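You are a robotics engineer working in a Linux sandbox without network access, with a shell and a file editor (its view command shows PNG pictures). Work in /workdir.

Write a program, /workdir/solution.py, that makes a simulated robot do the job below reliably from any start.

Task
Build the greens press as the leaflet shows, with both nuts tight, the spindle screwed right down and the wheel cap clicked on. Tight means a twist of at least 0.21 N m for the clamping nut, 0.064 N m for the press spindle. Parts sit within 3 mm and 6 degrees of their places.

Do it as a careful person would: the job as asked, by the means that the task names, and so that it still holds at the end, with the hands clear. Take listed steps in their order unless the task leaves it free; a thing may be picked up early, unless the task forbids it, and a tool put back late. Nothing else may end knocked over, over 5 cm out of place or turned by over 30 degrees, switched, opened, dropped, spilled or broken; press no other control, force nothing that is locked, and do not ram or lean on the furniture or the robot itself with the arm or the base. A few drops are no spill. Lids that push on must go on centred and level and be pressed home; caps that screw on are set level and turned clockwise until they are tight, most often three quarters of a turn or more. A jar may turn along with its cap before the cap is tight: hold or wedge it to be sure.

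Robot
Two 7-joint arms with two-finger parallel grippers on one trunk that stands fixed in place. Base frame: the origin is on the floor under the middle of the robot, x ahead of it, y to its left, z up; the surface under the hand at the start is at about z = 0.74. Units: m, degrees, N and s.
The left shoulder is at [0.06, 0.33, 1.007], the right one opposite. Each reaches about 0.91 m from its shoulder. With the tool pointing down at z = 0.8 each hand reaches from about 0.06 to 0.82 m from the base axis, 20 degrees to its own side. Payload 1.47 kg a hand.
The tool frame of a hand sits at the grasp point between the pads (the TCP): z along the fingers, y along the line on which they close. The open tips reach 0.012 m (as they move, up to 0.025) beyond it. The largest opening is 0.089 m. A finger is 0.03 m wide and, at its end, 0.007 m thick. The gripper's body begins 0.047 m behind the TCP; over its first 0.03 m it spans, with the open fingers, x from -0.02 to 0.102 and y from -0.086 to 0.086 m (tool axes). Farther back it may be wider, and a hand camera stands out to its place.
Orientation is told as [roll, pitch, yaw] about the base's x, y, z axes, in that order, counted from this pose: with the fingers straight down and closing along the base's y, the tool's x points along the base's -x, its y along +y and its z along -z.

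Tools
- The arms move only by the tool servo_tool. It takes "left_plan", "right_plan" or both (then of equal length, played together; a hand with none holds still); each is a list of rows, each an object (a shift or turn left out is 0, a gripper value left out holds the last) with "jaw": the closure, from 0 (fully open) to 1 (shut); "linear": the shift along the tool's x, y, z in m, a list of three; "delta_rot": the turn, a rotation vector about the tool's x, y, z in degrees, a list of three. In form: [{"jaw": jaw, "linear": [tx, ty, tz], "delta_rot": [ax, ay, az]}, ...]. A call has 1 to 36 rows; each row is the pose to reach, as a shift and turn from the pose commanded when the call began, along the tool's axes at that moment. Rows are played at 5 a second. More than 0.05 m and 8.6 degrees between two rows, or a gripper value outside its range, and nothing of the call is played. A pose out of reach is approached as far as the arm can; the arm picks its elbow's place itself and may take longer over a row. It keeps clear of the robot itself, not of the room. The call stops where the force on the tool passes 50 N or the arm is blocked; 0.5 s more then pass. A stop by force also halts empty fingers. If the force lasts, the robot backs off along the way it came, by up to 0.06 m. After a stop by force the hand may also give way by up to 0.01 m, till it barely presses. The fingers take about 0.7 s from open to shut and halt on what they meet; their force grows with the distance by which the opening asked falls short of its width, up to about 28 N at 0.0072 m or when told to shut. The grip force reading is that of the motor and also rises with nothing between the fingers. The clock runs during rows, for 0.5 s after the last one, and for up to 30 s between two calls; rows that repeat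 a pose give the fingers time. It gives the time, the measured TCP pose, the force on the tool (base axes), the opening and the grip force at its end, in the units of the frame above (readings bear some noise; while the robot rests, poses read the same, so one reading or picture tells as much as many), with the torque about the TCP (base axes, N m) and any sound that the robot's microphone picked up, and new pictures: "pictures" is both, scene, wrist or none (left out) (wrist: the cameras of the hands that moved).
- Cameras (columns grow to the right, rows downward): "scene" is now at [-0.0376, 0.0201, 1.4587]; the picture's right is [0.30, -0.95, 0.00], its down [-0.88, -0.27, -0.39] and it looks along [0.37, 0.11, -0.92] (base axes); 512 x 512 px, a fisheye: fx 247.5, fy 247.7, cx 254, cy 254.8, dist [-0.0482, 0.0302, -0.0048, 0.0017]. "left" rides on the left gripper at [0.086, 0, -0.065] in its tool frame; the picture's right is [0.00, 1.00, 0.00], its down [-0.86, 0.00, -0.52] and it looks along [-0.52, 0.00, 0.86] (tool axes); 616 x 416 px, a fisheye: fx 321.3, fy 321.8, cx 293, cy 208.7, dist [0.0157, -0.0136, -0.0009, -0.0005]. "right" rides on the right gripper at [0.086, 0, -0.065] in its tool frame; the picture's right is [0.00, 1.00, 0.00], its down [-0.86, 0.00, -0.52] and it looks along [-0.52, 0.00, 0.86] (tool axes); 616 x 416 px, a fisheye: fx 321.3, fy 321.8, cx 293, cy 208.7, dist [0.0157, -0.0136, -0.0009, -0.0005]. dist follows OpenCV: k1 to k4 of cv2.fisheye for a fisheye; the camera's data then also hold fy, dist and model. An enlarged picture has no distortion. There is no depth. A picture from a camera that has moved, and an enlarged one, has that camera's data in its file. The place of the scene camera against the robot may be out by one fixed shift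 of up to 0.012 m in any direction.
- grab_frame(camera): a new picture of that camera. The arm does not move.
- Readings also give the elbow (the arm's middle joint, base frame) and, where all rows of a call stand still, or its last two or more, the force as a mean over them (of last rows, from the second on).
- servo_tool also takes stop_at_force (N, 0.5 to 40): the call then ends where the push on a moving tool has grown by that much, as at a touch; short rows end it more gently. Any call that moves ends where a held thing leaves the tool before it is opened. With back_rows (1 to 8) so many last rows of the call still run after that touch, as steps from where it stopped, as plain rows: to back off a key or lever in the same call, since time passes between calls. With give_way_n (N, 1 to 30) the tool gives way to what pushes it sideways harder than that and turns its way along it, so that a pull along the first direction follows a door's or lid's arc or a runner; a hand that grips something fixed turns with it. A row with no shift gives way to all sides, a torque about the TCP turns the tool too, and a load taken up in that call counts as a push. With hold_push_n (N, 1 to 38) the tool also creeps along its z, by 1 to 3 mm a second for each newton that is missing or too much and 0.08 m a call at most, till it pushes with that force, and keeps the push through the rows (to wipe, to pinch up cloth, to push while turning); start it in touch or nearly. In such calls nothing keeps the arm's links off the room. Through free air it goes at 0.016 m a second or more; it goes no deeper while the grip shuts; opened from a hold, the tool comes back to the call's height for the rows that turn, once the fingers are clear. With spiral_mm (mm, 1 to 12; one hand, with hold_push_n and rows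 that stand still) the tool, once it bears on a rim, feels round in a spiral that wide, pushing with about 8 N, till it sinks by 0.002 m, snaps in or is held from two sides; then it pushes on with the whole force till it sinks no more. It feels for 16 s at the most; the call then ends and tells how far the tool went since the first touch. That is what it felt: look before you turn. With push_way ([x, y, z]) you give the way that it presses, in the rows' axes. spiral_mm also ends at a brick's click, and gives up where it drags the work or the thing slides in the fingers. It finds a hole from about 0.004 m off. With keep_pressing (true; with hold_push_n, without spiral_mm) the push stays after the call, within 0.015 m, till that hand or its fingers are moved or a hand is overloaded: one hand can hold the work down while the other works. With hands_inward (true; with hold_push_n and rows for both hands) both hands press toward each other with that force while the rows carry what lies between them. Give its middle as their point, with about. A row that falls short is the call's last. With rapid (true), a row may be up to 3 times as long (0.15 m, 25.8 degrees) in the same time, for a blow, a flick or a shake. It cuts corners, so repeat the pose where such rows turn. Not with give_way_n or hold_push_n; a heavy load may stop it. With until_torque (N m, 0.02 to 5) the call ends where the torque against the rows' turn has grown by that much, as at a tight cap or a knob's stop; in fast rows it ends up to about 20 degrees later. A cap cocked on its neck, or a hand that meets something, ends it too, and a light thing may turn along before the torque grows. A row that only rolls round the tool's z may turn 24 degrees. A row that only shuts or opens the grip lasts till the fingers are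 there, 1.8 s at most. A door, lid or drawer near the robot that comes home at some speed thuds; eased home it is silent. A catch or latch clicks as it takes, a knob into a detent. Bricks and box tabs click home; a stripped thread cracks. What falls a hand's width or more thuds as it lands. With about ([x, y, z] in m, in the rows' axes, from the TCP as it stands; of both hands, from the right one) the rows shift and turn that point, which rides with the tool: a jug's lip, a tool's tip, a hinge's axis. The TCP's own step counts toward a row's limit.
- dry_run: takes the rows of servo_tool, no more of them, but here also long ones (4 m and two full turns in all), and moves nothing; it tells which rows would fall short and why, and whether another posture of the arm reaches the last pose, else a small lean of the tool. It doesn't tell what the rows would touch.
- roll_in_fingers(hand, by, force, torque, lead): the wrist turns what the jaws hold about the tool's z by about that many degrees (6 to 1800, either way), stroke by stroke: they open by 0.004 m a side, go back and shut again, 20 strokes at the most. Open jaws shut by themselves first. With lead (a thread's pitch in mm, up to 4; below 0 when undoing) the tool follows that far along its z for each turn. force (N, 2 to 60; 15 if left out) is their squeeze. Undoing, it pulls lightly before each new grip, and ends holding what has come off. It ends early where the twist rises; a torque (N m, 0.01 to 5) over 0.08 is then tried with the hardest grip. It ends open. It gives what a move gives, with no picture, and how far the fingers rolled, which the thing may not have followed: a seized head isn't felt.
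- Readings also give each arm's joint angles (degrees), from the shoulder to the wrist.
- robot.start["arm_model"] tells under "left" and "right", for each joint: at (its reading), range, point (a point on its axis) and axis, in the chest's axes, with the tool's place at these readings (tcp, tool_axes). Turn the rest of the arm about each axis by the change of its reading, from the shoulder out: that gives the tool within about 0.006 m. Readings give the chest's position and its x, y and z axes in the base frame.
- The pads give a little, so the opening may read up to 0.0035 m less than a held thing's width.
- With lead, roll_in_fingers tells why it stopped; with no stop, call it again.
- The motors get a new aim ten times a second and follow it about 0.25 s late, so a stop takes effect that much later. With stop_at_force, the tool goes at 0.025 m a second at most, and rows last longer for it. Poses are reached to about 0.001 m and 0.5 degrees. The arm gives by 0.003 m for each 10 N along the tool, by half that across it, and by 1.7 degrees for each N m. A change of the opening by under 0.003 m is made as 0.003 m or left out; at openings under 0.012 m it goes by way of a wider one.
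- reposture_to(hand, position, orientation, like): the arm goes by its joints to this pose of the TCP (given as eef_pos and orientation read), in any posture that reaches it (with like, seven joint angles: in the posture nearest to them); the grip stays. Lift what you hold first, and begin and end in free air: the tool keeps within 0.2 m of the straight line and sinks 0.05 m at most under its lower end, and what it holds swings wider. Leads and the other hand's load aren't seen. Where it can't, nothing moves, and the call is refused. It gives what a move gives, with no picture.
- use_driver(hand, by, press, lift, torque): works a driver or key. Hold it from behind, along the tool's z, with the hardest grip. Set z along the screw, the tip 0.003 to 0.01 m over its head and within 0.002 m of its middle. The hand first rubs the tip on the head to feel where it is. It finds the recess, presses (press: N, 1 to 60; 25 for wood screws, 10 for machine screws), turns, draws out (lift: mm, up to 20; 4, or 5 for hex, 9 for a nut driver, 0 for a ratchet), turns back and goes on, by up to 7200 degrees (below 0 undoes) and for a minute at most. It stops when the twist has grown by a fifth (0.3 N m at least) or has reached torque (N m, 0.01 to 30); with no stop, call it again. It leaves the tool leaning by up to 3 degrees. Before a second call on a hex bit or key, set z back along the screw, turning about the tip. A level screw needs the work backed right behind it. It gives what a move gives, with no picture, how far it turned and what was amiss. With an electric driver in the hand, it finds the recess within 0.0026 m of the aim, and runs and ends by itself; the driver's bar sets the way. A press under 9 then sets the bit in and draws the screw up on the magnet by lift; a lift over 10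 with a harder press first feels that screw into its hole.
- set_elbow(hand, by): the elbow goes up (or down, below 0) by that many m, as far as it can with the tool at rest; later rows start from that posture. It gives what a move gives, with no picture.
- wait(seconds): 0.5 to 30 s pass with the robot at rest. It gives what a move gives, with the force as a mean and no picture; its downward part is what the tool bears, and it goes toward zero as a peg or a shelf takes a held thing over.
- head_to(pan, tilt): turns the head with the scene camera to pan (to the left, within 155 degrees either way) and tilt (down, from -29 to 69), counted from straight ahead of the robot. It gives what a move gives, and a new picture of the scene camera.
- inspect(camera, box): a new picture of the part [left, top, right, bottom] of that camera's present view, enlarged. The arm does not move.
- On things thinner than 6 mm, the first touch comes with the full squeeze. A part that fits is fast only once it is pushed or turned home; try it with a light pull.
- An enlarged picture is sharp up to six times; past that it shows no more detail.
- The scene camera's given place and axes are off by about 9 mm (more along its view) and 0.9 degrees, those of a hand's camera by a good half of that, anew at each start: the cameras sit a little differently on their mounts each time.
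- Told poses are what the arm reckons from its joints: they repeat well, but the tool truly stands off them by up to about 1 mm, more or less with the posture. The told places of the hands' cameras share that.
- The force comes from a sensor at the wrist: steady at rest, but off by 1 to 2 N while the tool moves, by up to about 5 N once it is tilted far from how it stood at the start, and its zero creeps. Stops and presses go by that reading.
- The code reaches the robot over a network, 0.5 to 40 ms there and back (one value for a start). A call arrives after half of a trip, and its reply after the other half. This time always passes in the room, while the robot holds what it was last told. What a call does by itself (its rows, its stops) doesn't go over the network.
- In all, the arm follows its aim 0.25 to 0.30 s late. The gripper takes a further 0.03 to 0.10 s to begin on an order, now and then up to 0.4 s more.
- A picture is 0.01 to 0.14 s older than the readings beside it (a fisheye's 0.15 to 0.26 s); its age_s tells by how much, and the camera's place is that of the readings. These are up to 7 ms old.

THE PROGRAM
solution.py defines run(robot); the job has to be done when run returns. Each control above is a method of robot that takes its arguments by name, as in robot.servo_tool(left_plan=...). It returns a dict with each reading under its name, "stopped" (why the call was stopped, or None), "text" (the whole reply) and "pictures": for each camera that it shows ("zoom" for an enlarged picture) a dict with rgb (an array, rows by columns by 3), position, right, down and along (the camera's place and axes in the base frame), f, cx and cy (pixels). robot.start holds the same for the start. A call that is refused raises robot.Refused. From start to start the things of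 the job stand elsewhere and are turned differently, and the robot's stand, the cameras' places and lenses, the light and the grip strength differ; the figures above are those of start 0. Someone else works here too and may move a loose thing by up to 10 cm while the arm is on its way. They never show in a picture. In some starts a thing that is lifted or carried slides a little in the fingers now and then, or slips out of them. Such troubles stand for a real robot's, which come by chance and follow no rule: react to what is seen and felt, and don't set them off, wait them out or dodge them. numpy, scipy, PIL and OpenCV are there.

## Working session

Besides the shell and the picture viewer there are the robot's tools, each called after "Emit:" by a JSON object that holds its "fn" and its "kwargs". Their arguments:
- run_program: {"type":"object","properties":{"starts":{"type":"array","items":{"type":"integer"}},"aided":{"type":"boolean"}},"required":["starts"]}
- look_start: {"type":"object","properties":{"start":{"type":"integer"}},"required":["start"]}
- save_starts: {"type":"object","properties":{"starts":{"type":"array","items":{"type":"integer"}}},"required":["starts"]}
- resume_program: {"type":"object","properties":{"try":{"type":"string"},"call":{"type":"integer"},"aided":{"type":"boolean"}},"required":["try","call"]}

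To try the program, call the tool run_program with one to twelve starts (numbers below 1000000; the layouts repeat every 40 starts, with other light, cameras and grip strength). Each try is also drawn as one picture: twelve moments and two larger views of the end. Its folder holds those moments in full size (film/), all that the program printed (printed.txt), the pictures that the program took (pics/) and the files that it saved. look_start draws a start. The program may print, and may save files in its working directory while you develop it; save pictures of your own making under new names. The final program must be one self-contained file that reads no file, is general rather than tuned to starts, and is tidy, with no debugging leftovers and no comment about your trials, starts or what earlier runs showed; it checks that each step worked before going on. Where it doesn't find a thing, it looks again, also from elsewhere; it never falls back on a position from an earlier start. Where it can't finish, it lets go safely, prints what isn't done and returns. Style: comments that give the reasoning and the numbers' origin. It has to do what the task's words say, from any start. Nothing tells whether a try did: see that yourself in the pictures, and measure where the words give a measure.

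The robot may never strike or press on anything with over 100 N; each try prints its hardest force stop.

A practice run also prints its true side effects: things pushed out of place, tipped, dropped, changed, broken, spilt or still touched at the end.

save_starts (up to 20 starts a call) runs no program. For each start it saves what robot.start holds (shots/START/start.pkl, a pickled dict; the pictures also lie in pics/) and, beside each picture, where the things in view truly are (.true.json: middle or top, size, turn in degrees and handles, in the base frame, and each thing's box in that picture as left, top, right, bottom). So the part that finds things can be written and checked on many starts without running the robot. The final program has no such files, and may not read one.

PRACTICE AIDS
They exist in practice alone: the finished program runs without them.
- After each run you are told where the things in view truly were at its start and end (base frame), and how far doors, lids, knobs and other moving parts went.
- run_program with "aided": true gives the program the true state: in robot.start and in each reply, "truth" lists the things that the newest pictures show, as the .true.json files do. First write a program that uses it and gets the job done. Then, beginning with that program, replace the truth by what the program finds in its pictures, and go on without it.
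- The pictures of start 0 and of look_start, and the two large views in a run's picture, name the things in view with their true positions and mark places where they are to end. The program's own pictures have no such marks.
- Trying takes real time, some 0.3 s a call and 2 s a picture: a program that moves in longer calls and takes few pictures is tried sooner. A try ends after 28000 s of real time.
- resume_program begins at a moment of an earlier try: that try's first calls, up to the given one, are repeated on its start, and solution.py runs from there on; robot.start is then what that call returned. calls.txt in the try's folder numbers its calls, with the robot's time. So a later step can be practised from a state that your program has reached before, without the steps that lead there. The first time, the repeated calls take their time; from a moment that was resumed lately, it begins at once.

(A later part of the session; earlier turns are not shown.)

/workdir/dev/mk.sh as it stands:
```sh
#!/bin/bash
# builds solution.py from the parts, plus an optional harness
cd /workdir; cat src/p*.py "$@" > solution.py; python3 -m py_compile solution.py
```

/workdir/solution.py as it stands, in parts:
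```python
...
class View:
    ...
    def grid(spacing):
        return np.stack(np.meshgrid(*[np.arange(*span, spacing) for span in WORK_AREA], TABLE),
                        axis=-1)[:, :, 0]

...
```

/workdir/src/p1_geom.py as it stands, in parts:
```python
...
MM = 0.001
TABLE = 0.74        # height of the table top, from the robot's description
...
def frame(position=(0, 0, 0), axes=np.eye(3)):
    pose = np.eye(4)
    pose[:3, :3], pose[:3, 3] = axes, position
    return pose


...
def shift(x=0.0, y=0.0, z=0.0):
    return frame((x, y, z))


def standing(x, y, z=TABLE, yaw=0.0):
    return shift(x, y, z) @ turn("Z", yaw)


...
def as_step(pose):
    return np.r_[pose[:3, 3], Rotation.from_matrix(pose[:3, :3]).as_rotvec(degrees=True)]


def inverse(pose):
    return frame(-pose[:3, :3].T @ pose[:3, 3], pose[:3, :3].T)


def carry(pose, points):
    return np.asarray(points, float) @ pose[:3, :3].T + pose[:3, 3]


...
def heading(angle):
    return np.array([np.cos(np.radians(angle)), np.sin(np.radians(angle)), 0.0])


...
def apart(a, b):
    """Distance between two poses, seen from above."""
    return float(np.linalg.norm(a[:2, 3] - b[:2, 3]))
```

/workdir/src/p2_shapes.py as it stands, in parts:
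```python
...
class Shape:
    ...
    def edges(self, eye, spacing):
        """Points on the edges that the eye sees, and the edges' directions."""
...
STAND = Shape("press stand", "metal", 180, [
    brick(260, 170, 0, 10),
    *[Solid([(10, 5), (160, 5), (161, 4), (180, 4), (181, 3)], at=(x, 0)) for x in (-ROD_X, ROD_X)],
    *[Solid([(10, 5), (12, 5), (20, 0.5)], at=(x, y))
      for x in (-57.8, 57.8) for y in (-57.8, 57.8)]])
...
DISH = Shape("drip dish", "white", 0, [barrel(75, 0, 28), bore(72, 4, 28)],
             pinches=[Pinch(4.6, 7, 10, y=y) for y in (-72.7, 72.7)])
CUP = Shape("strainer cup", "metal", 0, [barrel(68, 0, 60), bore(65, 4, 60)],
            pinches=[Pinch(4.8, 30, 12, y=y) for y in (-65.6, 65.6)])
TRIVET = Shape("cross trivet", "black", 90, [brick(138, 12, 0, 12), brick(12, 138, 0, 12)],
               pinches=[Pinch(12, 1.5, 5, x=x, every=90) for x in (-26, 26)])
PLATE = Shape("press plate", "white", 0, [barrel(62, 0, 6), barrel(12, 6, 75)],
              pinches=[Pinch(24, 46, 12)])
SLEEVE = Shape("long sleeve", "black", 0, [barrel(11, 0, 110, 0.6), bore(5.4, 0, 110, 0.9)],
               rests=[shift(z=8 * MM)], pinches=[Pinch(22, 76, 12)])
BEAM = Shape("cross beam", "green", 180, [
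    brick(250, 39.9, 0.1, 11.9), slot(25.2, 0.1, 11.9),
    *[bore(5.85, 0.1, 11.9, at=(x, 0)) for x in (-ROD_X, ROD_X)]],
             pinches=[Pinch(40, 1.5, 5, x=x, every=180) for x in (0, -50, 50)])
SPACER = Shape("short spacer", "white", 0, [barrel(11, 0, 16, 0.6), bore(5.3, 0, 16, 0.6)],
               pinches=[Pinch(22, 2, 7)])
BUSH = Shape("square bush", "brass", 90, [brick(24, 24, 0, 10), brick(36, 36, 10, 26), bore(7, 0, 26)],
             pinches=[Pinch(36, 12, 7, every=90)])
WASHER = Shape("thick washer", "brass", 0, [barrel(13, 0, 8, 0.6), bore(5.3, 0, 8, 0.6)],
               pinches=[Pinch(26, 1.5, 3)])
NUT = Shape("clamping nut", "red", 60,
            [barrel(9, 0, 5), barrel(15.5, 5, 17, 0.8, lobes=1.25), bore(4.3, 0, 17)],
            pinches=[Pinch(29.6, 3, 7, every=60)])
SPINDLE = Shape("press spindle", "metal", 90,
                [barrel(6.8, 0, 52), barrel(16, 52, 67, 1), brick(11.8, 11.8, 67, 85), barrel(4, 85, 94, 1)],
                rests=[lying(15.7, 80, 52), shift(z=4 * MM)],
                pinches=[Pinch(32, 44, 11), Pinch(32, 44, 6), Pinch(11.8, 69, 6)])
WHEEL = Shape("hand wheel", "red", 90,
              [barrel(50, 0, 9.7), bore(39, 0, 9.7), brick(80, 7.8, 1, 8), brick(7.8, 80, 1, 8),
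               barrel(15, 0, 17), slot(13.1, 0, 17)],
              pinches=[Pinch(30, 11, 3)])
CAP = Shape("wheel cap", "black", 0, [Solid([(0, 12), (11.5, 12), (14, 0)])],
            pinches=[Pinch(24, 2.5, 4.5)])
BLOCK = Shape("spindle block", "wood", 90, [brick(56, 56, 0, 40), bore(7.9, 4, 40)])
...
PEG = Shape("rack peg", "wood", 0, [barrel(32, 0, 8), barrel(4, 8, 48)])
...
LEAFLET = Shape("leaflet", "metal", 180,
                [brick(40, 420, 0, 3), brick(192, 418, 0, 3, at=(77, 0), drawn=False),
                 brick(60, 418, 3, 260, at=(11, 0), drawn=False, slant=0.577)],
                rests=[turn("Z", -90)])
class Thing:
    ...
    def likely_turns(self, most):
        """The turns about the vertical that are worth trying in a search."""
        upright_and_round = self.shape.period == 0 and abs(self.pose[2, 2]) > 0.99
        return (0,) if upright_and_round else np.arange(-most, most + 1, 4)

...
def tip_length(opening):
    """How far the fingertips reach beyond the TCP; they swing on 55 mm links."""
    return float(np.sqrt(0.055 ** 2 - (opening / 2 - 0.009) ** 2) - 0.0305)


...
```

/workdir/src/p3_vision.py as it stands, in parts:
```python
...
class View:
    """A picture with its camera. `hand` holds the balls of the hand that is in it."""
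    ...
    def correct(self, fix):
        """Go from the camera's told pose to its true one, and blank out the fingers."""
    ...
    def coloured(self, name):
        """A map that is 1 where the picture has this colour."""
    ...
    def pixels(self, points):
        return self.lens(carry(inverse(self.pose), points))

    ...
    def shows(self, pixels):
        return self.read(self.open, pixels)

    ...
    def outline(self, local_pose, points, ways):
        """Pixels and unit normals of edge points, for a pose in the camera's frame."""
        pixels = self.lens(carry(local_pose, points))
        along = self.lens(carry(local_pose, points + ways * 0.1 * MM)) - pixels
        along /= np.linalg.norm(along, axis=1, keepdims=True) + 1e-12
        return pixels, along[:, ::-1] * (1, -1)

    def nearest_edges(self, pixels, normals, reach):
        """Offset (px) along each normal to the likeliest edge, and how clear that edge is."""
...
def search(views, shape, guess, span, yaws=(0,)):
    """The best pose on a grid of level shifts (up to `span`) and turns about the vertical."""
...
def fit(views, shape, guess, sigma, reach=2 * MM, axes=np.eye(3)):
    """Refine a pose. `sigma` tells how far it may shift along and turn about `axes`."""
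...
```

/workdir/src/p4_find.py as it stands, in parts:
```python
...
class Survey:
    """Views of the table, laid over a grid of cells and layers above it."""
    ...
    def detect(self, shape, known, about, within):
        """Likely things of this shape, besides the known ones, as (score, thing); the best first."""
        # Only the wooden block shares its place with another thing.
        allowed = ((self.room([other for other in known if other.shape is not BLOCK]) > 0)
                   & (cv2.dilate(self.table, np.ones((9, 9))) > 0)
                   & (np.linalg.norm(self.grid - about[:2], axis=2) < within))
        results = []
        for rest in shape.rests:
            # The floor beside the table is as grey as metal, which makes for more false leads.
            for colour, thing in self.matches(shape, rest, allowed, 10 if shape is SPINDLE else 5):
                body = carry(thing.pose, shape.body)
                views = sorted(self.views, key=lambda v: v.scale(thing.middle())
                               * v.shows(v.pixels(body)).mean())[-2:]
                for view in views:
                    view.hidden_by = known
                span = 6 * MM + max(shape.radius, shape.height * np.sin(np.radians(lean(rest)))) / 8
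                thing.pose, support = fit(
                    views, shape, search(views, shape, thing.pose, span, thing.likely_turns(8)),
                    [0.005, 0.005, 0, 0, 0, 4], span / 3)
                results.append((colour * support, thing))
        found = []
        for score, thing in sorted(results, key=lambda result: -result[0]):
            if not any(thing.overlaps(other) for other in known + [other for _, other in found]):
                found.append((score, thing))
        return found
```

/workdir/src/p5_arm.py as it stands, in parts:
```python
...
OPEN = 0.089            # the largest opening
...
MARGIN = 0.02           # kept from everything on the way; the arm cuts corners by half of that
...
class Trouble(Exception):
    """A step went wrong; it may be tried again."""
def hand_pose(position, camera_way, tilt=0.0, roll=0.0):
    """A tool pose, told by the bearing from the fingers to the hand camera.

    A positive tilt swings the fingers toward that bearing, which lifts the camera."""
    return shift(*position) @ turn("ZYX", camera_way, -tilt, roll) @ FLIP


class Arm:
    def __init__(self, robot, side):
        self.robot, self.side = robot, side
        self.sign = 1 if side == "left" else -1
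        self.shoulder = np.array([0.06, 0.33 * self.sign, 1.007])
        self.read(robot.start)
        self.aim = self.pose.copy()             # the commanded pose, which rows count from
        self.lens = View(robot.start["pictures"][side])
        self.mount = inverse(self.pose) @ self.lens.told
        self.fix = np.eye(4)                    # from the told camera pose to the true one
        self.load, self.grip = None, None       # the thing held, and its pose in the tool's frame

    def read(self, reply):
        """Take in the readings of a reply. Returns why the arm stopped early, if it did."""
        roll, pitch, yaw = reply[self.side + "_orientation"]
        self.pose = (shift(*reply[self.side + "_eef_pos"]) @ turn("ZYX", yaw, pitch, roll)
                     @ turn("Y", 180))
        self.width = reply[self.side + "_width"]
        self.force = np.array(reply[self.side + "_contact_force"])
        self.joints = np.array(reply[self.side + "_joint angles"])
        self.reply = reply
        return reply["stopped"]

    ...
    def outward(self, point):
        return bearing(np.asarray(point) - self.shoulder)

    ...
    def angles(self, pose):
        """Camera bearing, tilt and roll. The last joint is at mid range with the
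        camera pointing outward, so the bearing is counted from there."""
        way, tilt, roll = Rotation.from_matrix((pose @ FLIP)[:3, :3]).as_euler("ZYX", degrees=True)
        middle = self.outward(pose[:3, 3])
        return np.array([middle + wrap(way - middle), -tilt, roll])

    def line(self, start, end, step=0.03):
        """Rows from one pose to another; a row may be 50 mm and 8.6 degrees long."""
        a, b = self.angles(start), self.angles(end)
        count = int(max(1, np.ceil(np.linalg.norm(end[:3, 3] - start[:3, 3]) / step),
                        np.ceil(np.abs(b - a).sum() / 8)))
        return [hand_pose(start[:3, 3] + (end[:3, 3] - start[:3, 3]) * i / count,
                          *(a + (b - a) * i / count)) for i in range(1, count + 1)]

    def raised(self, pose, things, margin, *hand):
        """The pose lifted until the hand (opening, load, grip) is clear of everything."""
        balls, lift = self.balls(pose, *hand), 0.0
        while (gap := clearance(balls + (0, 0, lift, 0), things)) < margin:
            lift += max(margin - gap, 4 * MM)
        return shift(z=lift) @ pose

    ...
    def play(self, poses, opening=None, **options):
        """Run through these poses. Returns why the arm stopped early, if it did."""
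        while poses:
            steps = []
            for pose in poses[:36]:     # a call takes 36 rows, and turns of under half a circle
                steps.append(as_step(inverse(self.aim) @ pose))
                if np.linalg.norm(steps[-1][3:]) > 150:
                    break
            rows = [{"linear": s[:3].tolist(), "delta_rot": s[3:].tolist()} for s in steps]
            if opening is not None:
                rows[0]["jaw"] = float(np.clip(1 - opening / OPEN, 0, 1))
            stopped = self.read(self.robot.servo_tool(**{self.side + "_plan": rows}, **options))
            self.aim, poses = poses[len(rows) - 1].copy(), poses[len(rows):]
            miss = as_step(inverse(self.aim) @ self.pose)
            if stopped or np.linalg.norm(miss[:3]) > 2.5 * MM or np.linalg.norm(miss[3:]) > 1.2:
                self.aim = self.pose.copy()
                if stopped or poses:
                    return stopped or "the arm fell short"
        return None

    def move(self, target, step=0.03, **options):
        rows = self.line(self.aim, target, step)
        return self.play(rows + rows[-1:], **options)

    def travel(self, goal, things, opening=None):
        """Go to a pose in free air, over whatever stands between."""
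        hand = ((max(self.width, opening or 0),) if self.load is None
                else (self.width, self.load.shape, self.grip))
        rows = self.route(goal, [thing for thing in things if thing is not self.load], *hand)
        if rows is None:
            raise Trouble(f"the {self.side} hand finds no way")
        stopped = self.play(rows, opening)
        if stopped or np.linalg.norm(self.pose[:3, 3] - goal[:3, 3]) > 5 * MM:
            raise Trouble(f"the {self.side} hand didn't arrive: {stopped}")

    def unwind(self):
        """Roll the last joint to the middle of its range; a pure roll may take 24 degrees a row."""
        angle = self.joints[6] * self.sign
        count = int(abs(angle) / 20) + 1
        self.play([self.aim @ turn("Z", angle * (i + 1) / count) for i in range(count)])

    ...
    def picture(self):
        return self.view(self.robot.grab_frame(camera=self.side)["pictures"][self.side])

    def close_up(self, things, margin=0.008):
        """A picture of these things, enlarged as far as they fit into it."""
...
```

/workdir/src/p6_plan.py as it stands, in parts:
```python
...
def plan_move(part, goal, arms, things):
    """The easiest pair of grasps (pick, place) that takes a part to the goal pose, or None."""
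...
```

```bash
cd /workdir; cat > src/p7_cell.py <<'E'
# --------------------------------------------------------------------------
# The workplace: finding parts, picking them up and putting them down
# --------------------------------------------------------------------------

# What to look for and how many. Things of a rare colour or a large size come first,
# so that they can't be mistaken for the later ones.
KIT = [(BEAM, 2), (WHEEL, 1), (STAND, 1), (DISH, 1), (PLATE, 1), (CUP, 1), (TRIVET, 1), (LEAFLET, 1),
       (SLEEVE, 2), (BLOCK, 1), (BUSH, 1), (NUT, 2), (WASHER, 2), (CAP, 1), (SPACER, 2), (SPINDLE, 1)]
# From these places, a third of a metre up, the hand cameras see all that the hands reach.
LOOKOUTS = {"right": [(0.72, -0.22), (0.42, -0.2)],
            "left": [(0.42, 0.55), (0.7, 0.55), (0.69, 0.18), (0.44, 0.18)]}
SEEN = 0.45         # the share of its edges that a thing must show to count as being there
TOUCH = 5           # N: well above the force reading's noise, well below what the pads hold


class Workplace:
    def __init__(self, robot):
        self.robot = robot
        self.arms = [Arm(robot, "right"), Arm(robot, "left")]
        self.things = []        # everything known to be on the table
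        self.loose = []         # those of them that are still to be fitted
        self.letdowns = []      # where a closer look didn't find what was expected
        self.survey, self.rounds = None, 0

    # ---- taking turns

    def park(self, arm):
        """Move a hand up and out to its own side, clear of the table and the other arm."""
        home = hand_pose((0.33, 0.55 * arm.sign, 1.1), 40 * arm.sign)
        if apart(arm.pose, home) > 0.02:
            arm.travel(home, self.things, OPEN)

    def go(self, arm, pose, opening=None):
        for other in self.arms:
            if other is not arm:
                self.park(other)
        arm.travel(pose, self.things, opening)

    def others(self, part):
        return [thing for thing in self.things if thing is not part]

    # ---- looking over the table

    def look_round(self, arm):
        """Pictures of the arm's side of the table; each round sees it from a new angle."""
        swing = (0, 1, -1)[self.rounds % 3]
        views = []
        for x, y in LOOKOUTS[arm.side]:
            self.go(arm, hand_pose((x - 0.02 * abs(swing), y + 0.05 * swing, 1.08), -20 * swing, 24), OPEN)
            views.append(arm.picture())
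        return views

    def calibrate(self, arm, thing, height, span):
        """Correct the hand camera's pose by three views of a flat part. Returns whether it worked."""
        views, middle = [], thing.pose[:3, 3]
        for way, aside in ((-110, 1), (0, -1), (110, 0)):
            # Standing a little aside shows up an error in the camera's roll.
            way += arm.outward(middle)
            pose = hand_pose(middle + height * (0.3 * aside * heading(way + 90) + (0, 0, 1)), way)
            self.go(arm, arm.raised(pose, self.things, MARGIN, OPEN))
            views.append(arm.close_up([thing], 2 * span + 5 * MM))
            views[-1].hidden_by = self.others(thing)
        fix, pose, support = calibrate(views, thing, span)
        if support > 0.6:
            arm.fix, thing.pose = arm.fix @ fix, pose
        return support > 0.6

    def take_stock(self):
        """Calibrate the cameras and find everything."""
        views, marks = [], {}
        for arm in self.arms:
            arm.unwind()
        for arm in self.arms:
            while arm not in marks:
                own = self.look_round(arm)
                survey = Survey(own)
                # A hand that points down reaches 0.66 m with ease; 0.23 m up it clears the rods.
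                flat = (thing for shape in (WHEEL, BEAM, TRIVET)
                        for score, thing in survey.detect(shape, [], arm.shoulder, 0.66) if score > 0.35)
                mark = next((thing for thing in flat if self.calibrate(arm, thing, 0.23, 12 * MM)), None)
                if mark is not None:
                    marks[arm] = mark
                elif self.rounds < 3:
                    self.rounds += 1
                else:
                    raise Trouble(f"the {arm.side} camera finds no part to check itself on")
            for view in own:
                view.correct(arm.fix)
            views += own
        self.survey = Survey(views)
        for shape, count in KIT:
            for _ in range(count):
                self.pick_out(shape)
        for arm, mark in reversed(marks.items()):
            self.calibrate(arm, min(self.things, key=lambda thing: apart(thing.pose, mark.pose)), 0.11, 2 * MM)

    def pick_out(self, shape):
        """Add the likeliest thing of this shape in the latest survey to the known ones."""
        stand = next((thing for thing in self.things if thing.shape is STAND), None)
        # The leaflet matters only if it stands by the press; nothing beyond a metre is in reach.
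        area = (stand.pose[:3, 3], 0.4) if shape is LEAFLET and stand else (np.zeros(3), 1.0)
        known = [thing for thing in self.things if not (shape is SLEEVE and thing.shape is PEG)]
        found = [(score * 0.5 ** sum(apart(thing.pose, pose) < 0.02 for pose in self.letdowns), thing)
                 for score, thing in self.survey.detect(shape, known, *area)]
        score, thing = max(found, key=lambda pair: pair[0], default=(0, None))
        if score < 0.12:
            return None
        self.things.append(thing)
        if shape.pinches:
            self.loose.append(thing)
        if shape is SLEEVE and thing.pose[2, 3] > TABLE + 4 * MM:
            self.things.append(Thing(PEG, standing(*thing.pose[:2, 3])))
        return thing

    def forget(self, thing):
        self.things, self.loose = self.others(thing), [part for part in self.loose if part is not thing]

    def find(self, shape):
        """A thing of this shape that isn't fitted yet; the table is looked over again if need be."""
        for _ in range(3):
            known = [thing for thing in (self.loose if shape.pinches else self.things) if thing.shape is shape]
            if known:
                return known[0]
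            self.rounds += 1
            self.survey = Survey([view for arm in self.arms for view in self.look_round(arm)])
            if (thing := self.pick_out(shape)) is not None:
                return thing
        raise Trouble(f"the {shape.name} is nowhere to be seen")

    # ---- looking closely

    def measure(self, view, thing, span, turns=0):
        """The pose of a thing that rests where it is thought to, give or take `span`, and its support."""
        view.hidden_by = self.others(thing)
        guess = search([view], thing.shape, thing.pose, span, thing.likely_turns(turns))
        return fit([view], thing.shape, guess, [0.003, 0.003, 0, 0, 0, 3 if turns else 0])

    def hover(self, arm, pose, part):
        """Above a grasp: the open hand is clear of everything and its tips are over the part."""
        top = carry(part.pose, part.shape.body)[:, 2].max()
        tips = carry(pose, [(x, 0, tip_length(OPEN)) for x in (-PAD, PAD)])[:, 2].min()
        return arm.raised(shift(z=max(0, top + MARGIN - tips)) @ pose, self.things, MARGIN, OPEN)

    def sight(self, grasp):
        """Go above a part and measure it. Returns whether it lies as the grasp expects."""
        arm, part = grasp.arm, grasp.thing
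        self.go(arm, self.hover(arm, grasp.pose, part), OPEN)
        view = arm.close_up([part], 15 * MM)
        pose, support = self.measure(view, part, 10 * MM, 8)
        inside = view.pixels(carry(pose, part.shape.body))
        colour = view.read(view.coloured(part.shape.colour), inside[view.shows(inside)])
        if support < SEEN:
            self.letdowns.append(part.pose)
            self.forget(part)
            raise Trouble(f"the {part.shape.name} isn't where it was")
        moved, part.pose = apart(pose, part.pose), pose
        return moved < 6 * MM

    def feel_load(self, arm, view):
        """Measure how the part lies in the fingers."""
        part, expected = arm.load, arm.pose @ arm.grip
        part.pose = expected
        pose, support = self.measure(view, part, 3 * MM, 1)
        # If it has slid, it did so along the pads.
        slid, more = max((fit([view], part.shape, shift(z=-drop * MM) @ expected,
                              [0.004, 0.0005, 0.004, 1, 6, 1], 4 * MM, arm.pose[:3, :3]) for drop in (0, 4, 8)),
                         key=lambda result: result[1])
        if more > support + 0.08:
            pose, support = slid, more
        if support > SEEN:
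            part.pose, arm.grip = pose, inverse(arm.pose) @ pose
        return support

    # ---- handling

    def take(self, grasp):
        """Come down on a part from above, shut the fingers on it and lift it clear."""
        arm, part, width = grasp.arm, grasp.thing, grasp.pinch.width
        target = part.pose @ grasp.hold
        above = frame(np.r_[target[:2, 3], arm.aim[2, 3]], target[:3, :3])
        arm.play([arm.aim], grasp.opening)
        arm.play(arm.line(arm.aim, above) + arm.line(above, target, 5 * MM) + [target], stop_at_force=TOUCH)
        if arm.pose[2, 3] - target[2, 3] > 2 * MM:
            raise Trouble(f"the fingers met something on their way to the {part.shape.name}")
        arm.play([arm.aim], 0)
        if not arm.holds(width):
            raise Trouble(f"the fingers shut to {arm.width / MM:.0f} mm on the {part.shape.name}")
        # The pads have centred the part between them.
        arm.load, arm.grip = part, inverse(arm.pose) @ part.pose
        arm.grip[1, 3] = inverse(grasp.hold)[1, 3]
        stopped = arm.move(arm.raised(arm.aim, self.others(part), MARGIN, width, part.shape, arm.grip), 0.015)
        if stopped or not arm.holds(width):
            raise Trouble(f"the {part.shape.name} didn't come along: {stopped}")

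    def aim_at(self, arm, seat, mate):
        """Carry the load above its seat and line it up, by one picture of both it and its mate.

        Returns the seat as that picture shows it."""
        part = arm.load
        self.go(arm, arm.raised(seat @ inverse(arm.grip), self.others(part), MARGIN,
                                arm.width, part.shape, arm.grip))
        part.pose = arm.pose @ arm.grip
        view = arm.close_up([part, Thing(part.shape, seat)], 12 * MM)
        self.feel_load(arm, view)
        if mate is not None:
            pose, support = self.measure(view, mate, 3 * MM)
            if support > SEEN:
                seat = pose @ inverse(mate.pose) @ seat
        arm.move(shift(z=part.pose[2, 3] - seat[2, 3]) @ seat @ inverse(arm.grip))
        return seat

    def lower(self, arm, seat):
        """Lower the load to its seat; where it catches on a rim, feel for the way in."""
        depth = (seat @ inverse(arm.grip))[2, 3]
        for _ in range(4):
            stopped = arm.move(shift(z=depth - MM - arm.aim[2, 3]) @ arm.aim, 3 * MM, stop_at_force=TOUCH)
            if arm.pose[2, 3] - depth < 1.5 * MM:
                return
            arm.push(8, spiral_mm=4)
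        raise Trouble(f"the {arm.load.shape.name} sticks {(arm.pose[2, 3] - depth) / MM:.0f} mm above its seat")

    def let_go(self, arm, opening):
        """Open the fingers, rise, and measure where the part has come to rest. Returns the support."""
        part = arm.load
        part.pose, arm.load = arm.pose @ arm.grip, None
        arm.play([arm.aim], opening)
        arm.move(self.hover(arm, arm.aim, part), 0.015)
        arm.play([arm.aim], OPEN)
        part.pose, support = self.measure(arm.close_up([part], 10 * MM), part, 4 * MM, 4)
        return support

    def move_part(self, pick, place, mate=None):
        """One pick and place. Returns whether it was made; if not, it has to be planned anew."""
        if not self.sight(pick):
            return False
        self.take(pick)
        seat = self.aim_at(pick.arm, place.pose @ inverse(pick.hold), mate)
        self.lower(pick.arm, seat)
        self.let_go(pick.arm, pick.opening)
        return True

    def spare_places(self, part):
        """Free places on the table for this part, those first that are nearest to both shoulders."""
        survey = self.survey
        edge = cv2.distanceTransform(survey.table, cv2.DIST_L2, 3) * survey.CELL
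        size = max(part.shape.radius, part.shape.height / 2)
        room = np.minimum(survey.room(self.others(part)), edge - 0.02)
        far = np.max([np.linalg.norm(survey.grid - arm.shoulder[:2], axis=2) for arm in self.arms], axis=0)
        cost = np.where(room > min(size + 0.015, 0.09), np.abs(far - 0.58) - room, np.inf)
        for _ in range(5):
            cell = np.unravel_index(cost.argmin(), cost.shape)
            if np.isfinite(cost[cell]):
                yield standing(*survey.grid[cell])
                cost[np.linalg.norm(survey.grid - survey.grid[cell], axis=2) < 0.07] = np.inf

    def next_move(self, part, seat):
        """The grasps of the first move on the way to the seat, and whether it ends there."""
        if moves := plan_move(part, seat, self.arms, self.things):
            return moves, True
        for spot in self.spare_places(part):
            if (plan_move(Thing(part.shape, spot), seat, self.arms, self.others(part))
                    and (moves := plan_move(part, spot, self.arms, self.things))):
                return moves, False
        raise Trouble(f"no hand can take the {part.shape.name} to its place")


E
python3 - <<'E'
p='/workdir/src/p5_arm.py'; s=open(p).read()
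s=s.replace('''    def travel(self''','''    def push(self, force, **options):
        """Press straight down with this force. The robot creeps by itself, so the aim is lost."""
        stopped = self.play([self.aim] * 5, hold_push_n=force, push_way=(-self.aim[2, :3]).tolist(), **options)
        self.aim = self.pose.copy()
        return stopped

    def holds(self, width):
        """Whether the opening fits a part of this width; the pads give by up to 3.5 mm."""
        return max(width - 4.5 * MM, 0.5 * MM) < self.width < width + 4 * MM

    def travel(self''')
open(p,'w').write(s)
E
cat > dev/h_base.py <<'E'

# ---------------- dev harness
import pickle,time,os,traceback,sys
np.set_printoptions(precision=4,suppress=True,linewidth=200)
class Spy:
    def __init__(s,r,verbose=0): s.r=r; s.start=r.start; s.Refused=r.Refused; s.n=0; s.verbose=verbose; s.jmax=np.zeros(7); s.truth=None
    def __getattr__(s,name):
        f=getattr(s.r,name)
        def g(**k):
            rep=f(**k); s.n+=1
            if rep.get('truth'): s.truth=rep['truth']
            for side in ('left','right'):
                if side+'_joint angles' in rep: s.jmax=np.maximum(s.jmax,np.abs(rep[side+'_joint angles']))
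            if name not in ('grab_frame','inspect') and (s.verbose or rep.get('stopped') or 'hold_push_n' in k or name!='servo_tool'):
                side=k.get('hand') or ('left' if 'left_plan' in k else 'right')
                extra=[l for l in rep['text'].split('\n') if not l.startswith(('left_','right_','t:','chest','head pan'))]
                print('   #%d %s %s'%(s.n,name[:5],side[0]),{a:b for a,b in k.items() if 'plan' not in a and a not in('push_way','hand')},'z%.1f'%((rep.get(side+'_eef_pos',[0,0,TABLE])[2]-TABLE)*1e3),'F',rep.get(side+'_contact_force'),'w',rep.get(side+'_width'),' | '.join(extra)[:330])
            return rep
        return g
PICS=[0]
def draw(view,items,name):
    im=view.rgb.copy()
    for shape,pose in items:
        p,w=view.edges(shape,pose)
        if not len(p): continue
        px,n=view.outline(inverse(view.pose)@pose,p,w); off,cl=view.nearest_edges(px,n,3)
        for q,o,c in zip(px,off,cl): cv2.circle(im,(int(q[0]*16),int(q[1]*16)),16,(0,255,0) if c>.2 and abs(o)<1.5 else (255,0,255),-1,cv2.LINE_AA,4)
    PICS[0]+=1; cv2.putText(im,'%d %s'%(PICS[0],name),(4,18),0,.6,(255,255,0),2)
    cv2.imwrite('o%03d.jpg'%PICS[0],im[...,::-1])
def packv(v): return {k:x for k,x in v.__dict__.items() if k not in('tone','colours','hidden_by','open')}
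def unpackv(d):
    v=View.__new__(View); v.__dict__.update(d); v.tone=cv2.GaussianBlur(np.log(v.rgb.astype(np.float32)+30),(0,0),.8); v.colours={}; v.hidden_by=[]
    v.correct(inverse(v.told)@v.pose); return v
SHAPES={v.name:v for v in list(globals().values()) if isinstance(v,Shape)}
LOOKS=[]
def mm(a,b):
    d=np.r_[(a[:3,3]-b[:3,3])*1e3,Rotation.from_matrix(a[:3,:3]@b[:3,:3].T).as_rotvec(degrees=True)]
    return '[%.1f %.1f %.1f|%.1f %.1f %.1f]'%tuple(d)
_measure=Workplace.measure
def measure(self,view,thing,*a,**k):
    pose,sup=_measure(self,view,thing,*a,**k); who=sys._getframe(1).f_code.co_name
    draw(view,[(thing.shape,pose)],who+' %.2f'%sup)
    print('  o%d %s %s %s %.2f'%(PICS[0],who,thing.shape.name.split()[-1],mm(pose,thing.pose),sup))
    LOOKS.append((PICS[0],who,packv(view),thing.shape.name,thing.pose,pose,sup,[(t.shape.name,t.pose) for t in view.hidden_by]))
    return pose,sup
Workplace.measure=measure
_feel=Workplace.feel_load
def feel(self,arm,view):
    g=arm.pose@arm.grip; r=_feel(self,arm,view); print('    load',mm(arm.pose@arm.grip,g),r,'w%.1f'%(arm.width*1e3)); return r
Workplace.feel_load=feel
_cal=calibrate
def calibrate(views,thing,span):
    r=_cal(views,thing,span); print('  cal',thing.shape.name,as_step(r[0]),mm(r[1],thing.pose),round(r[2],2)); return r
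def save_state(w,tag,extra=None):
    d=dict(n=w.robot.n,things=[(t.shape.name,t.pose,t in w.loose) for t in w.things],fix=[a.fix for a in w.arms],aim=[a.aim for a in w.arms],extra=extra,
           load=[(w.things.index(a.load),a.grip) if a.load is not None else None for a in w.arms],mount=[a.mount for a in w.arms],lens=[packv(a.lens) for a in w.arms])
    pickle.dump(d,open('state_%s.pkl'%tag,'wb')); print('STATE',tag,'call',w.robot.n)
    if w.survey is not None and not os.path.exists('survey.pkl'): pickle.dump([packv(v) for v in w.survey.views],open('survey.pkl','wb'))
def load_state(cls,robot,folder,tag):
    d=pickle.load(open('/workdir/runs/%s/state_%s.pkl'%(folder,tag),'rb'))
    st=dict(robot.start); st['pictures']=pickle.load(open('/workdir/shots/0/start.pkl','rb'))['pictures']
    if 'left_eef_pos' not in st: st.update({k:v for k,v in robot.wait(seconds=.5).items() if k!='pictures'}); d['n']+=1
    robot.start=st; w=cls(robot); robot.n=d['n']
    w.things=[Thing(SHAPES[n],p) for n,p,_ in d['things']]; w.loose=[t for t,(_,_,l) in zip(w.things,d['things']) if l]
    for a,f,aim,l,m,le in zip(w.arms,d['fix'],d['aim'],d['load'],d['mount'],d['lens']):
        a.fix,a.aim,a.mount,a.lens=f,aim,m,unpackv(le)
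        if l: a.load,a.grip=w.things[l[0]],l[1]
    w.survey=Survey([unpackv(v) for v in pickle.load(open('/workdir/runs/%s/survey.pkl'%folder,'rb'))])
    return w,d['extra']
E
cat > dev/h_t1.py <<'E'
def run(robot):
    robot=Spy(robot); w=Workplace(robot); t0=time.time()
    try:
        w.take_stock(); save_state(w,'0')
        print([(t.shape.name.split()[-1],t.pose[:2,3].round(3).tolist()) for t in w.things])
        S=w.find(STAND); done={'stand':S}
        SE=[('dish',DISH,'stand',0,10,0),('trivet',TRIVET,'dish',0,4,45),('cup',CUP,'dish',0,16,0),('plate',PLATE,'cup',0,4,0),('s1',SLEEVE,'stand',105,10,0),('s2',SLEEVE,'stand',-105,10,0),('beam1',BEAM,'stand',0,120,0),('sp1',SPACER,'stand',105,132,0),('sp2',SPACER,'stand',-105,132,0),('bush',BUSH,'beam1',0,2,0),('beam2',BEAM,'stand',0,148,0),('w1',WASHER,'stand',105,160,0),('w2',WASHER,'stand',-105,160,0)]
        for name,sh,mate,x,z,yaw in SE:
            seat=done[mate].pose@standing(x*MM,0,z*MM,yaw)
            for _ in range(5):
                part=w.find(sh); (pick,place),last=w.next_move(part,seat)
                print(name,pick.arm.side,pick.arm.angles(pick.pose).round(),pick.arm.angles(place.pose).round(),pick.roomy,last,'t%.0f'%(time.time()-t0))
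                if w.move_part(pick,place,done[mate] if last else None) and last: break
            part.pose=frame(np.r_[part.pose[:2,3],seat[2,3]],seat[:3,:3]); print('  off',mm(part.pose,seat))
            w.loose.remove(part); done[name]=part; save_state(w,name,{k:w.things.index(v) for k,v in done.items()})
    except Exception: traceback.print_exc(file=sys.stdout)
    print('jmax',robot.jmax); pickle.dump(LOOKS,open('looks.pkl','wb'))
E
dev/mk.sh dev/h_base.py dev/h_t1.py
```

```text
(no output)
```

Emit:
{"fn": "run_program", "kwargs": {"starts": [46]}}

```text
start 46: the program ran to its end; ended at 49 s after 23 calls; force stops 0; side effects: none; picture: runs/013_start46/film.png
truly, at the start (base frame, m): press stand middle [0.682, 0.154, 0.83], turned -91.0 degrees; drip dish middle [0.682, 0.382, 0.754], turned -91.0 degrees; cross trivet middle [0.624, 0.605, 0.746], turned 138.0 degrees; strainer cup middle [0.483, 0.39, 0.77], turned -92.0 degrees; press plate middle [0.699, -0.075, 0.777], turned -89.0 degrees; long sleeve middle [0.831, 0.548, 0.803], turned -81.0 degrees; cross beam middle [0.434, 0.162, 0.746], turned -91.0 degrees; short spacer middle [0.63, -0.285, 0.748], turned 53.0 degrees; thick washer middle [0.49, -0.206, 0.744], turned -123.0 degrees; long sleeve middle [0.84, 0.493, 0.803], turned -81.0 degrees; cross beam middle [0.553, 0.17, 0.746], turned -92.0 degrees; short spacer middle [0.434, -0.296, 0.748], turned -59.0 degrees; thick washer middle [0.427, -0.227, 0.744], turned 102.0 degrees; square bush middle [0.805, -0.297, 0.753], turned 21.0 degrees; hand wheel middle [0.553, -0.101, 0.749], turned -94.0 degrees; clamping nut middle [0.566, -0.204, 0.748], turned 94.0 degrees
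truly, at the end (base frame, m): press stand middle [0.682, 0.154, 0.83], turned -91.0 degrees; drip dish middle [0.682, 0.382, 0.754], turned -91.0 degrees; cross trivet middle [0.624, 0.605, 0.746], turned 138.0 degrees; strainer cup middle [0.483, 0.39, 0.77], turned -92.0 degrees; press plate middle [0.699, -0.075, 0.777], turned -89.0 degrees; long sleeve middle [0.831, 0.548, 0.803], turned -81.0 degrees; cross beam middle [0.434, 0.162, 0.746], turned -91.0 degrees; short spacer middle [0.63, -0.285, 0.748], turned 53.0 degrees; thick washer middle [0.49, -0.206, 0.744], turned -123.0 degrees; long sleeve middle [0.84, 0.493, 0.803], turned -81.0 degrees; cross beam middle [0.553, 0.17, 0.746], turned -92.0 degrees; short spacer middle [0.434, -0.296, 0.748], turned -59.0 degrees; thick washer middle [0.427, -0.227, 0.744], turned 102.0 degrees; square bush middle [0.805, -0.297, 0.753], turned 21.0 degrees; hand wheel middle [0.553, -0.101, 0.749], turned -94.0 degrees; clamping nut middle [0.566, -0.204, 0.748], turned 94.0 degrees
  cal hand wheel [-0.0033 -0.0004  0.0077  0.0954  0.1566 -0.1456] [-1.7 0.4 0.0|0.0 0.0 0.3] 0.86
Traceback (most recent call last):
  File "solution.py", line 1308, in run
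    w.take_stock(); save_state(w,'0')
    ~~~~~~~~~~~~^^
  File "solution.py", line 1049, in take_stock
    mark = next((thing for thing in flat if self.calibrate(arm, thing, 0.23, 12 * MM)), None)
  File "solution.py", line 1049, in <genexpr>
    mark = next((thing for thing in flat if self.calibrate(arm, thing, 0.23, 12 * MM)), None)
                                            ~~~~~~~~~~~~~~^^^^^^^^^^^^^^^^^^^^^^^^^^^
  File "solution.py", line 1029, in calibrate
    self.go(arm, arm.raised(pose, self.things, MARGIN, OPEN))
    ~~~~~~~^^^^^^^^^^^^^^^^^^^^^^^^^^^^^^^^^^^^^^^^^^^^^^^^^^
  File "solution.py", line 1006, in go
    arm.travel(pose, self.things, opening)
    ~~~~~~~~~~^^^^^^^^^^^^^^^^^^^^^^^^^^^^
  File "solution.py", line 873, in travel
    raise Trouble(f"the {self.side} hand finds no way")
<run_path>.Trouble: the left hand finds no way
jmax [ 68.6  37.6  52.1 137.7  37.6  87.9 151.3]
```

```bash
cd /workdir; python3 - <<'E'
p='/workdir/src/p7_cell.py'; s=open(p).read()
s=s.replace("((-110, 1), (0, -1), (110, 0))","((-110, -1), (0, 0), (110, 1))")
s=s.replace("[], arm.shoulder, 0.66)","[], arm.shoulder, 0.65)").replace("reaches 0.66 m with ease","reaches 0.65 m with ease")
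open(p,'w').write(s)
E
dev/mk.sh dev/h_base.py dev/h_t1.py
```

```text
(no output)
```

Emit:
{"fn": "run_program", "kwargs": {"starts": [46]}}

```text
start 46: the program ran to its end; ended at 61 s after 27 calls; force stops 0; side effects: none; picture: runs/014_start46/film.png
truly, at the start (base frame, m): press stand middle [0.682, 0.154, 0.83], turned -91.0 degrees; drip dish middle [0.682, 0.382, 0.754], turned -91.0 degrees; cross trivet middle [0.624, 0.605, 0.746], turned 138.0 degrees; strainer cup middle [0.483, 0.39, 0.77], turned -92.0 degrees; press plate middle [0.699, -0.075, 0.777], turned -89.0 degrees; long sleeve middle [0.831, 0.548, 0.803], turned -81.0 degrees; cross beam middle [0.434, 0.162, 0.746], turned -91.0 degrees; short spacer middle [0.63, -0.285, 0.748], turned 53.0 degrees; thick washer middle [0.49, -0.206, 0.744], turned -123.0 degrees; long sleeve middle [0.84, 0.493, 0.803], turned -81.0 degrees; cross beam middle [0.553, 0.17, 0.746], turned -92.0 degrees; short spacer middle [0.434, -0.296, 0.748], turned -59.0 degrees; thick washer middle [0.427, -0.227, 0.744], turned 102.0 degrees; square bush middle [0.805, -0.297, 0.753], turned 21.0 degrees; hand wheel middle [0.553, -0.101, 0.749], turned -94.0 degrees; clamping nut middle [0.566, -0.204, 0.748], turned 94.0 degrees
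truly, at the end (base frame, m): press stand middle [0.682, 0.154, 0.83], turned -91.0 degrees; drip dish middle [0.682, 0.382, 0.754], turned -91.0 degrees; cross trivet middle [0.624, 0.605, 0.746], turned 138.0 degrees; strainer cup middle [0.483, 0.39, 0.77], turned -92.0 degrees; press plate middle [0.699, -0.075, 0.777], turned -89.0 degrees; long sleeve middle [0.831, 0.548, 0.803], turned -81.0 degrees; cross beam middle [0.434, 0.162, 0.746], turned -91.0 degrees; short spacer middle [0.63, -0.285, 0.748], turned 53.0 degrees; thick washer middle [0.49, -0.206, 0.744], turned -123.0 degrees; long sleeve middle [0.84, 0.493, 0.803], turned -81.0 degrees; cross beam middle [0.553, 0.17, 0.746], turned -92.0 degrees; short spacer middle [0.434, -0.296, 0.748], turned -59.0 degrees; thick washer middle [0.427, -0.227, 0.744], turned 102.0 degrees; square bush middle [0.805, -0.297, 0.753], turned 21.0 degrees; hand wheel middle [0.553, -0.101, 0.749], turned -94.0 degrees; clamping nut middle [0.566, -0.204, 0.748], turned 94.0 degrees
  cal hand wheel [-0.0016 -0.0014  0.0078 -0.0232 -0.2404  0.1183] [-1.6 1.1 0.0|0.0 0.0 -0.2] 0.9
Traceback (most recent call last):
  File "solution.py", line 1308, in run
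    w.take_stock(); save_state(w,'0')
    ~~~~~~~~~~~~^^
  File "solution.py", line 1049, in take_stock
    mark = next((thing for thing in flat if self.calibrate(arm, thing, 0.23, 12 * MM)), None)
  File "solution.py", line 1049, in <genexpr>
    mark = next((thing for thing in flat if self.calibrate(arm, thing, 0.23, 12 * MM)), None)
                                            ~~~~~~~~~~~~~~^^^^^^^^^^^^^^^^^^^^^^^^^^^
  File "solution.py", line 1029, in calibrate
    self.go(arm, arm.raised(pose, self.things, MARGIN, OPEN))
    ~~~~~~~^^^^^^^^^^^^^^^^^^^^^^^^^^^^^^^^^^^^^^^^^^^^^^^^^^
  File "solution.py", line 1006, in go
    arm.travel(pose, self.things, opening)
    ~~~~~~~~~~^^^^^^^^^^^^^^^^^^^^^^^^^^^^
  File "solution.py", line 876, in travel
    raise Trouble(f"the {self.side} hand didn't arrive: {stopped}")
<run_path>.Trouble: the left hand didn't arrive: None
jmax [175.5  63.7 104.2 138.   64.8  97.8 151.3]
```

```bash
cd /workdir; cat > dev/h_t2.py <<'E'
def run(robot):
    robot=Spy(robot); w=Workplace(robot); L=w.arms[1]
    def show(t): print(t,L.pose[:3,3].round(2),L.joints,np.round(L.reply['left_elbow'],2),L.reply['stopped'])
    def go(x,y,z,b,t):
        rows=L.line(L.aim,hand_pose((x,y,z),b,t),.04)
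        for i in range(0,len(rows),4): L.play(rows[i:i+4]); show('')
        print()
    show('start'); L.unwind(); show('unw')
    go(.33,.55,1.1,40,0); go(.42,.55,1.08,0,24); go(.7,.55,1.08,0,24); go(.69,.18,1.08,0,24); go(.44,.18,1.08,0,24)
    go(.5,.16,.97,-130,0); go(.43,.16,.97,-20,0);go(.36,.2,.97,90,0)
    t=time.time()
    for like in ([-20,20,0,100,0,70,0],[20,20,0,100,0,70,0]):
      r=robot.reposture_to(hand='left',position=[.55,.45,1.0],orientation=[0,0,180+10],like=like); L.read(r); show('rep'); print(r['t'])
E
dev/mk.sh dev/h_base.py dev/h_t2.py
```

```text
(no output)
```

Emit:
{"fn": "run_program", "kwargs": {"starts": [46]}}

```text
start 46: the program ran to its end; ended at 43 s after 28 calls; force stops 0; side effects: none; picture: runs/015_start46/film.png
truly, at the start (base frame, m): press stand middle [0.682, 0.154, 0.83], turned -91.0 degrees; drip dish middle [0.682, 0.382, 0.754], turned -91.0 degrees; cross trivet middle [0.624, 0.605, 0.746], turned 138.0 degrees; strainer cup middle [0.483, 0.39, 0.77], turned -92.0 degrees; press plate middle [0.699, -0.075, 0.777], turned -89.0 degrees; long sleeve middle [0.831, 0.548, 0.803], turned -81.0 degrees; cross beam middle [0.434, 0.162, 0.746], turned -91.0 degrees; short spacer middle [0.63, -0.285, 0.748], turned 53.0 degrees; thick washer middle [0.49, -0.206, 0.744], turned -123.0 degrees; long sleeve middle [0.84, 0.493, 0.803], turned -81.0 degrees; cross beam middle [0.553, 0.17, 0.746], turned -92.0 degrees; short spacer middle [0.434, -0.296, 0.748], turned -59.0 degrees; thick washer middle [0.427, -0.227, 0.744], turned 102.0 degrees; square bush middle [0.805, -0.297, 0.753], turned 21.0 degrees; hand wheel middle [0.553, -0.101, 0.749], turned -94.0 degrees; clamping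 nut middle [0.566, -0.204, 0.748], turned 94.0 degrees
truly, at the end (base frame, m): press stand middle [0.682, 0.154, 0.83], turned -91.0 degrees; drip dish middle [0.682, 0.382, 0.754], turned -91.0 degrees; cross trivet middle [0.624, 0.605, 0.746], turned 138.0 degrees; strainer cup middle [0.483, 0.39, 0.77], turned -92.0 degrees; press plate middle [0.699, -0.075, 0.777], turned -89.0 degrees; long sleeve middle [0.831, 0.548, 0.803], turned -81.0 degrees; cross beam middle [0.434, 0.162, 0.746], turned -91.0 degrees; short spacer middle [0.63, -0.285, 0.748], turned 53.0 degrees; thick washer middle [0.49, -0.206, 0.744], turned -123.0 degrees; long sleeve middle [0.84, 0.493, 0.803], turned -81.0 degrees; cross beam middle [0.553, 0.17, 0.746], turned -92.0 degrees; short spacer middle [0.434, -0.296, 0.748], turned -59.0 degrees; thick washer middle [0.427, -0.227, 0.744], turned 102.0 degrees; square bush middle [0.805, -0.297, 0.753], turned 21.0 degrees; hand wheel middle [0.553, -0.101, 0.749], turned -94.0 degrees; clamping nut middle [0.566, -0.204, 0.748], turned 94.0 degrees
6] [  8.1 -33.4 -17.  130.   -9.3  82.2  12.2] [-0.06  0.36  1.28] None
 [0.33 0.55 1.1 ] [ -1.1 -29.1 -28.  118.7 -13.1  87.5  14.8] [-0.04  0.35  1.29] None

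 [0.37 0.55 1.09] [  3.5 -33.5 -30.1 125.9 -16.   72.1  -0.7] [-0.06  0.36  1.28] None
 [0.42 0.55 1.08] [ 12.8 -36.8 -39.8 130.7 -14.9  57.2 -19.9] [-0.07  0.39  1.27] None

 [0.58 0.55 1.08] [ 29.2  -0.1 -55.5 106.2  12.9  52.9 -32.3] [0.11 0.35 1.3 ] None
 [0.7  0.55 1.08] [ 11.8  30.1 -48.1  74.7  36.6  65.2 -38.2] [0.24 0.33 1.24] None

 [0.7  0.4  1.08] [ 36.3  20.2 -52.9  89.3  24.9  55.9 -21.3] [0.19 0.29 1.27] None
 [0.69 0.26 1.08] [ 53.2  19.8 -54.5  90.5  17.9  54.2  -3.7] [0.17 0.25 1.27] None
 [0.69 0.18 1.08] [ 57.2  22.7 -52.4  86.9  16.1  55.4   4.5] [0.17 0.23 1.27] None

 [0.55 0.18 1.08] [ 76.7 -18.2 -49.9 117.2 -29.6  55.5  38.5] [0.08 0.4  1.3 ] None
 [0.44 0.18 1.08] [ 69.6 -37.8 -32.1 132.6 -38.4  65.2  51.9] [0.04 0.47 1.27] None

 [0.45 0.18 1.06] [ 79.5 -40.2 -45.4 131.  -35.1  63.1  22.7] [0.07 0.5  1.25] None
 [0.46 0.17 1.04] [ 91.3 -41.1 -57.8 125.8 -32.8  66.8  -5.1] [0.11 0.5  1.25] None
 [0.48 0.17 1.01] [104.2 -41.9 -68.6 119.2 -33.9  73.  -30.4] [0.15 0.49 1.24] None
 [0.49 0.16 0.99] [115.8 -44.1 -76.5 113.7 -39.   79.3 -52.8] [0.19 0.48 1.23] None
 [0.5  0.16 0.97] [123.1 -47.3 -80.2 112.  -46.8  82.3 -74.4] [0.22 0.48 1.21] None

 [0.48 0.16 0.97] [116.6 -40.7 -77.8 117.3 -40.9  76.8 -44.9] [0.19 0.47 1.24] None
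 [0.46 0.16 0.97] [109.  -33.9 -73.5 121.5 -34.   72.7 -16.7] [0.16 0.46 1.26] None
 [0.44 0.16 0.97] [ 99.  -28.7 -65.6 126.  -28.   69.2  11.5] [0.13 0.44 1.27] None
 [0.43 0.16 0.97] [ 94.7 -27.9 -61.5 127.9 -26.4  68.5  26.6] [0.12 0.44 1.28] None

 [0.41 0.17 0.97] [ 83.7 -28.  -52.2 132.1 -23.5  67.9  55.7] [0.09 0.44 1.28] None
 [0.39 0.18 0.97] [ 73.5 -29.7 -43.1 136.4 -21.6  67.8  85.9] [0.06 0.45 1.28] None
 [0.37 0.19 0.97] [ 64.3 -32.1 -35.2 140.5 -19.5  67.7 115.7] [0.04 0.45 1.28] None
 [0.36 0.2  0.97] [ 60.9 -33.9 -32.2 142.5 -18.8  68.2 130.5] [0.02 0.45 1.27] None

   #27 repos l {'position': [0.55, 0.45, 1.0], 'orientation': [0, 0, 190], 'like': [-20, 20, 0, 100, 0, 70, 0]} z259.7 F [0.4, 0.2, -0.1] w 0.0888 
rep [0.55 0.45 1.  ] [ -7.1   5.7  -7.1 104.6   0.9  69.7  -4.3] [0.14 0.35 1.29] None
41.7
   #28 repos l {'position': [0.55, 0.45, 1.0], 'orientation': [0, 0, 190], 'like': [20, 20, 0, 100, 0, 70, 0]} z259.8 F [0.0, 0.0, -0.1] w 0.0888 
rep [0.55 0.45 1.  ] [  1.4   5.9 -16.  104.7   1.8  69.7  -4.9] [0.14 0.34 1.29] None
42.7
```

```bash
cd /workdir; python3 - <<'E'
p='/workdir/src/p5_arm.py'; s=open(p).read()
s=s.replace('''            raise Trouble(f"the {self.side} hand didn't arrive: {stopped}")
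''','''            raise Trouble(f"the {self.side} hand didn't arrive: {stopped}")
        # The elbow drifts sideways as the hand turns, and in the end a shoulder joint would run out.
        if abs(self.joints[2]) > 30:
            self.read(self.robot.set_elbow(hand=self.side, by=0.2))
''')
open(p,'w').write(s)
p='/workdir/dev/h_base.py'; s=open(p).read()
s=s.replace("""' | '.join(extra)[:330])""","""' | '.join(extra)[:330],rep.get(side+'_joint angles') if name in('set_elbow','reposture_to') else '')""")
open(p,'w').write(s)
E
dev/mk.sh dev/h_base.py dev/h_t1.py
```

```text
(no output)
```

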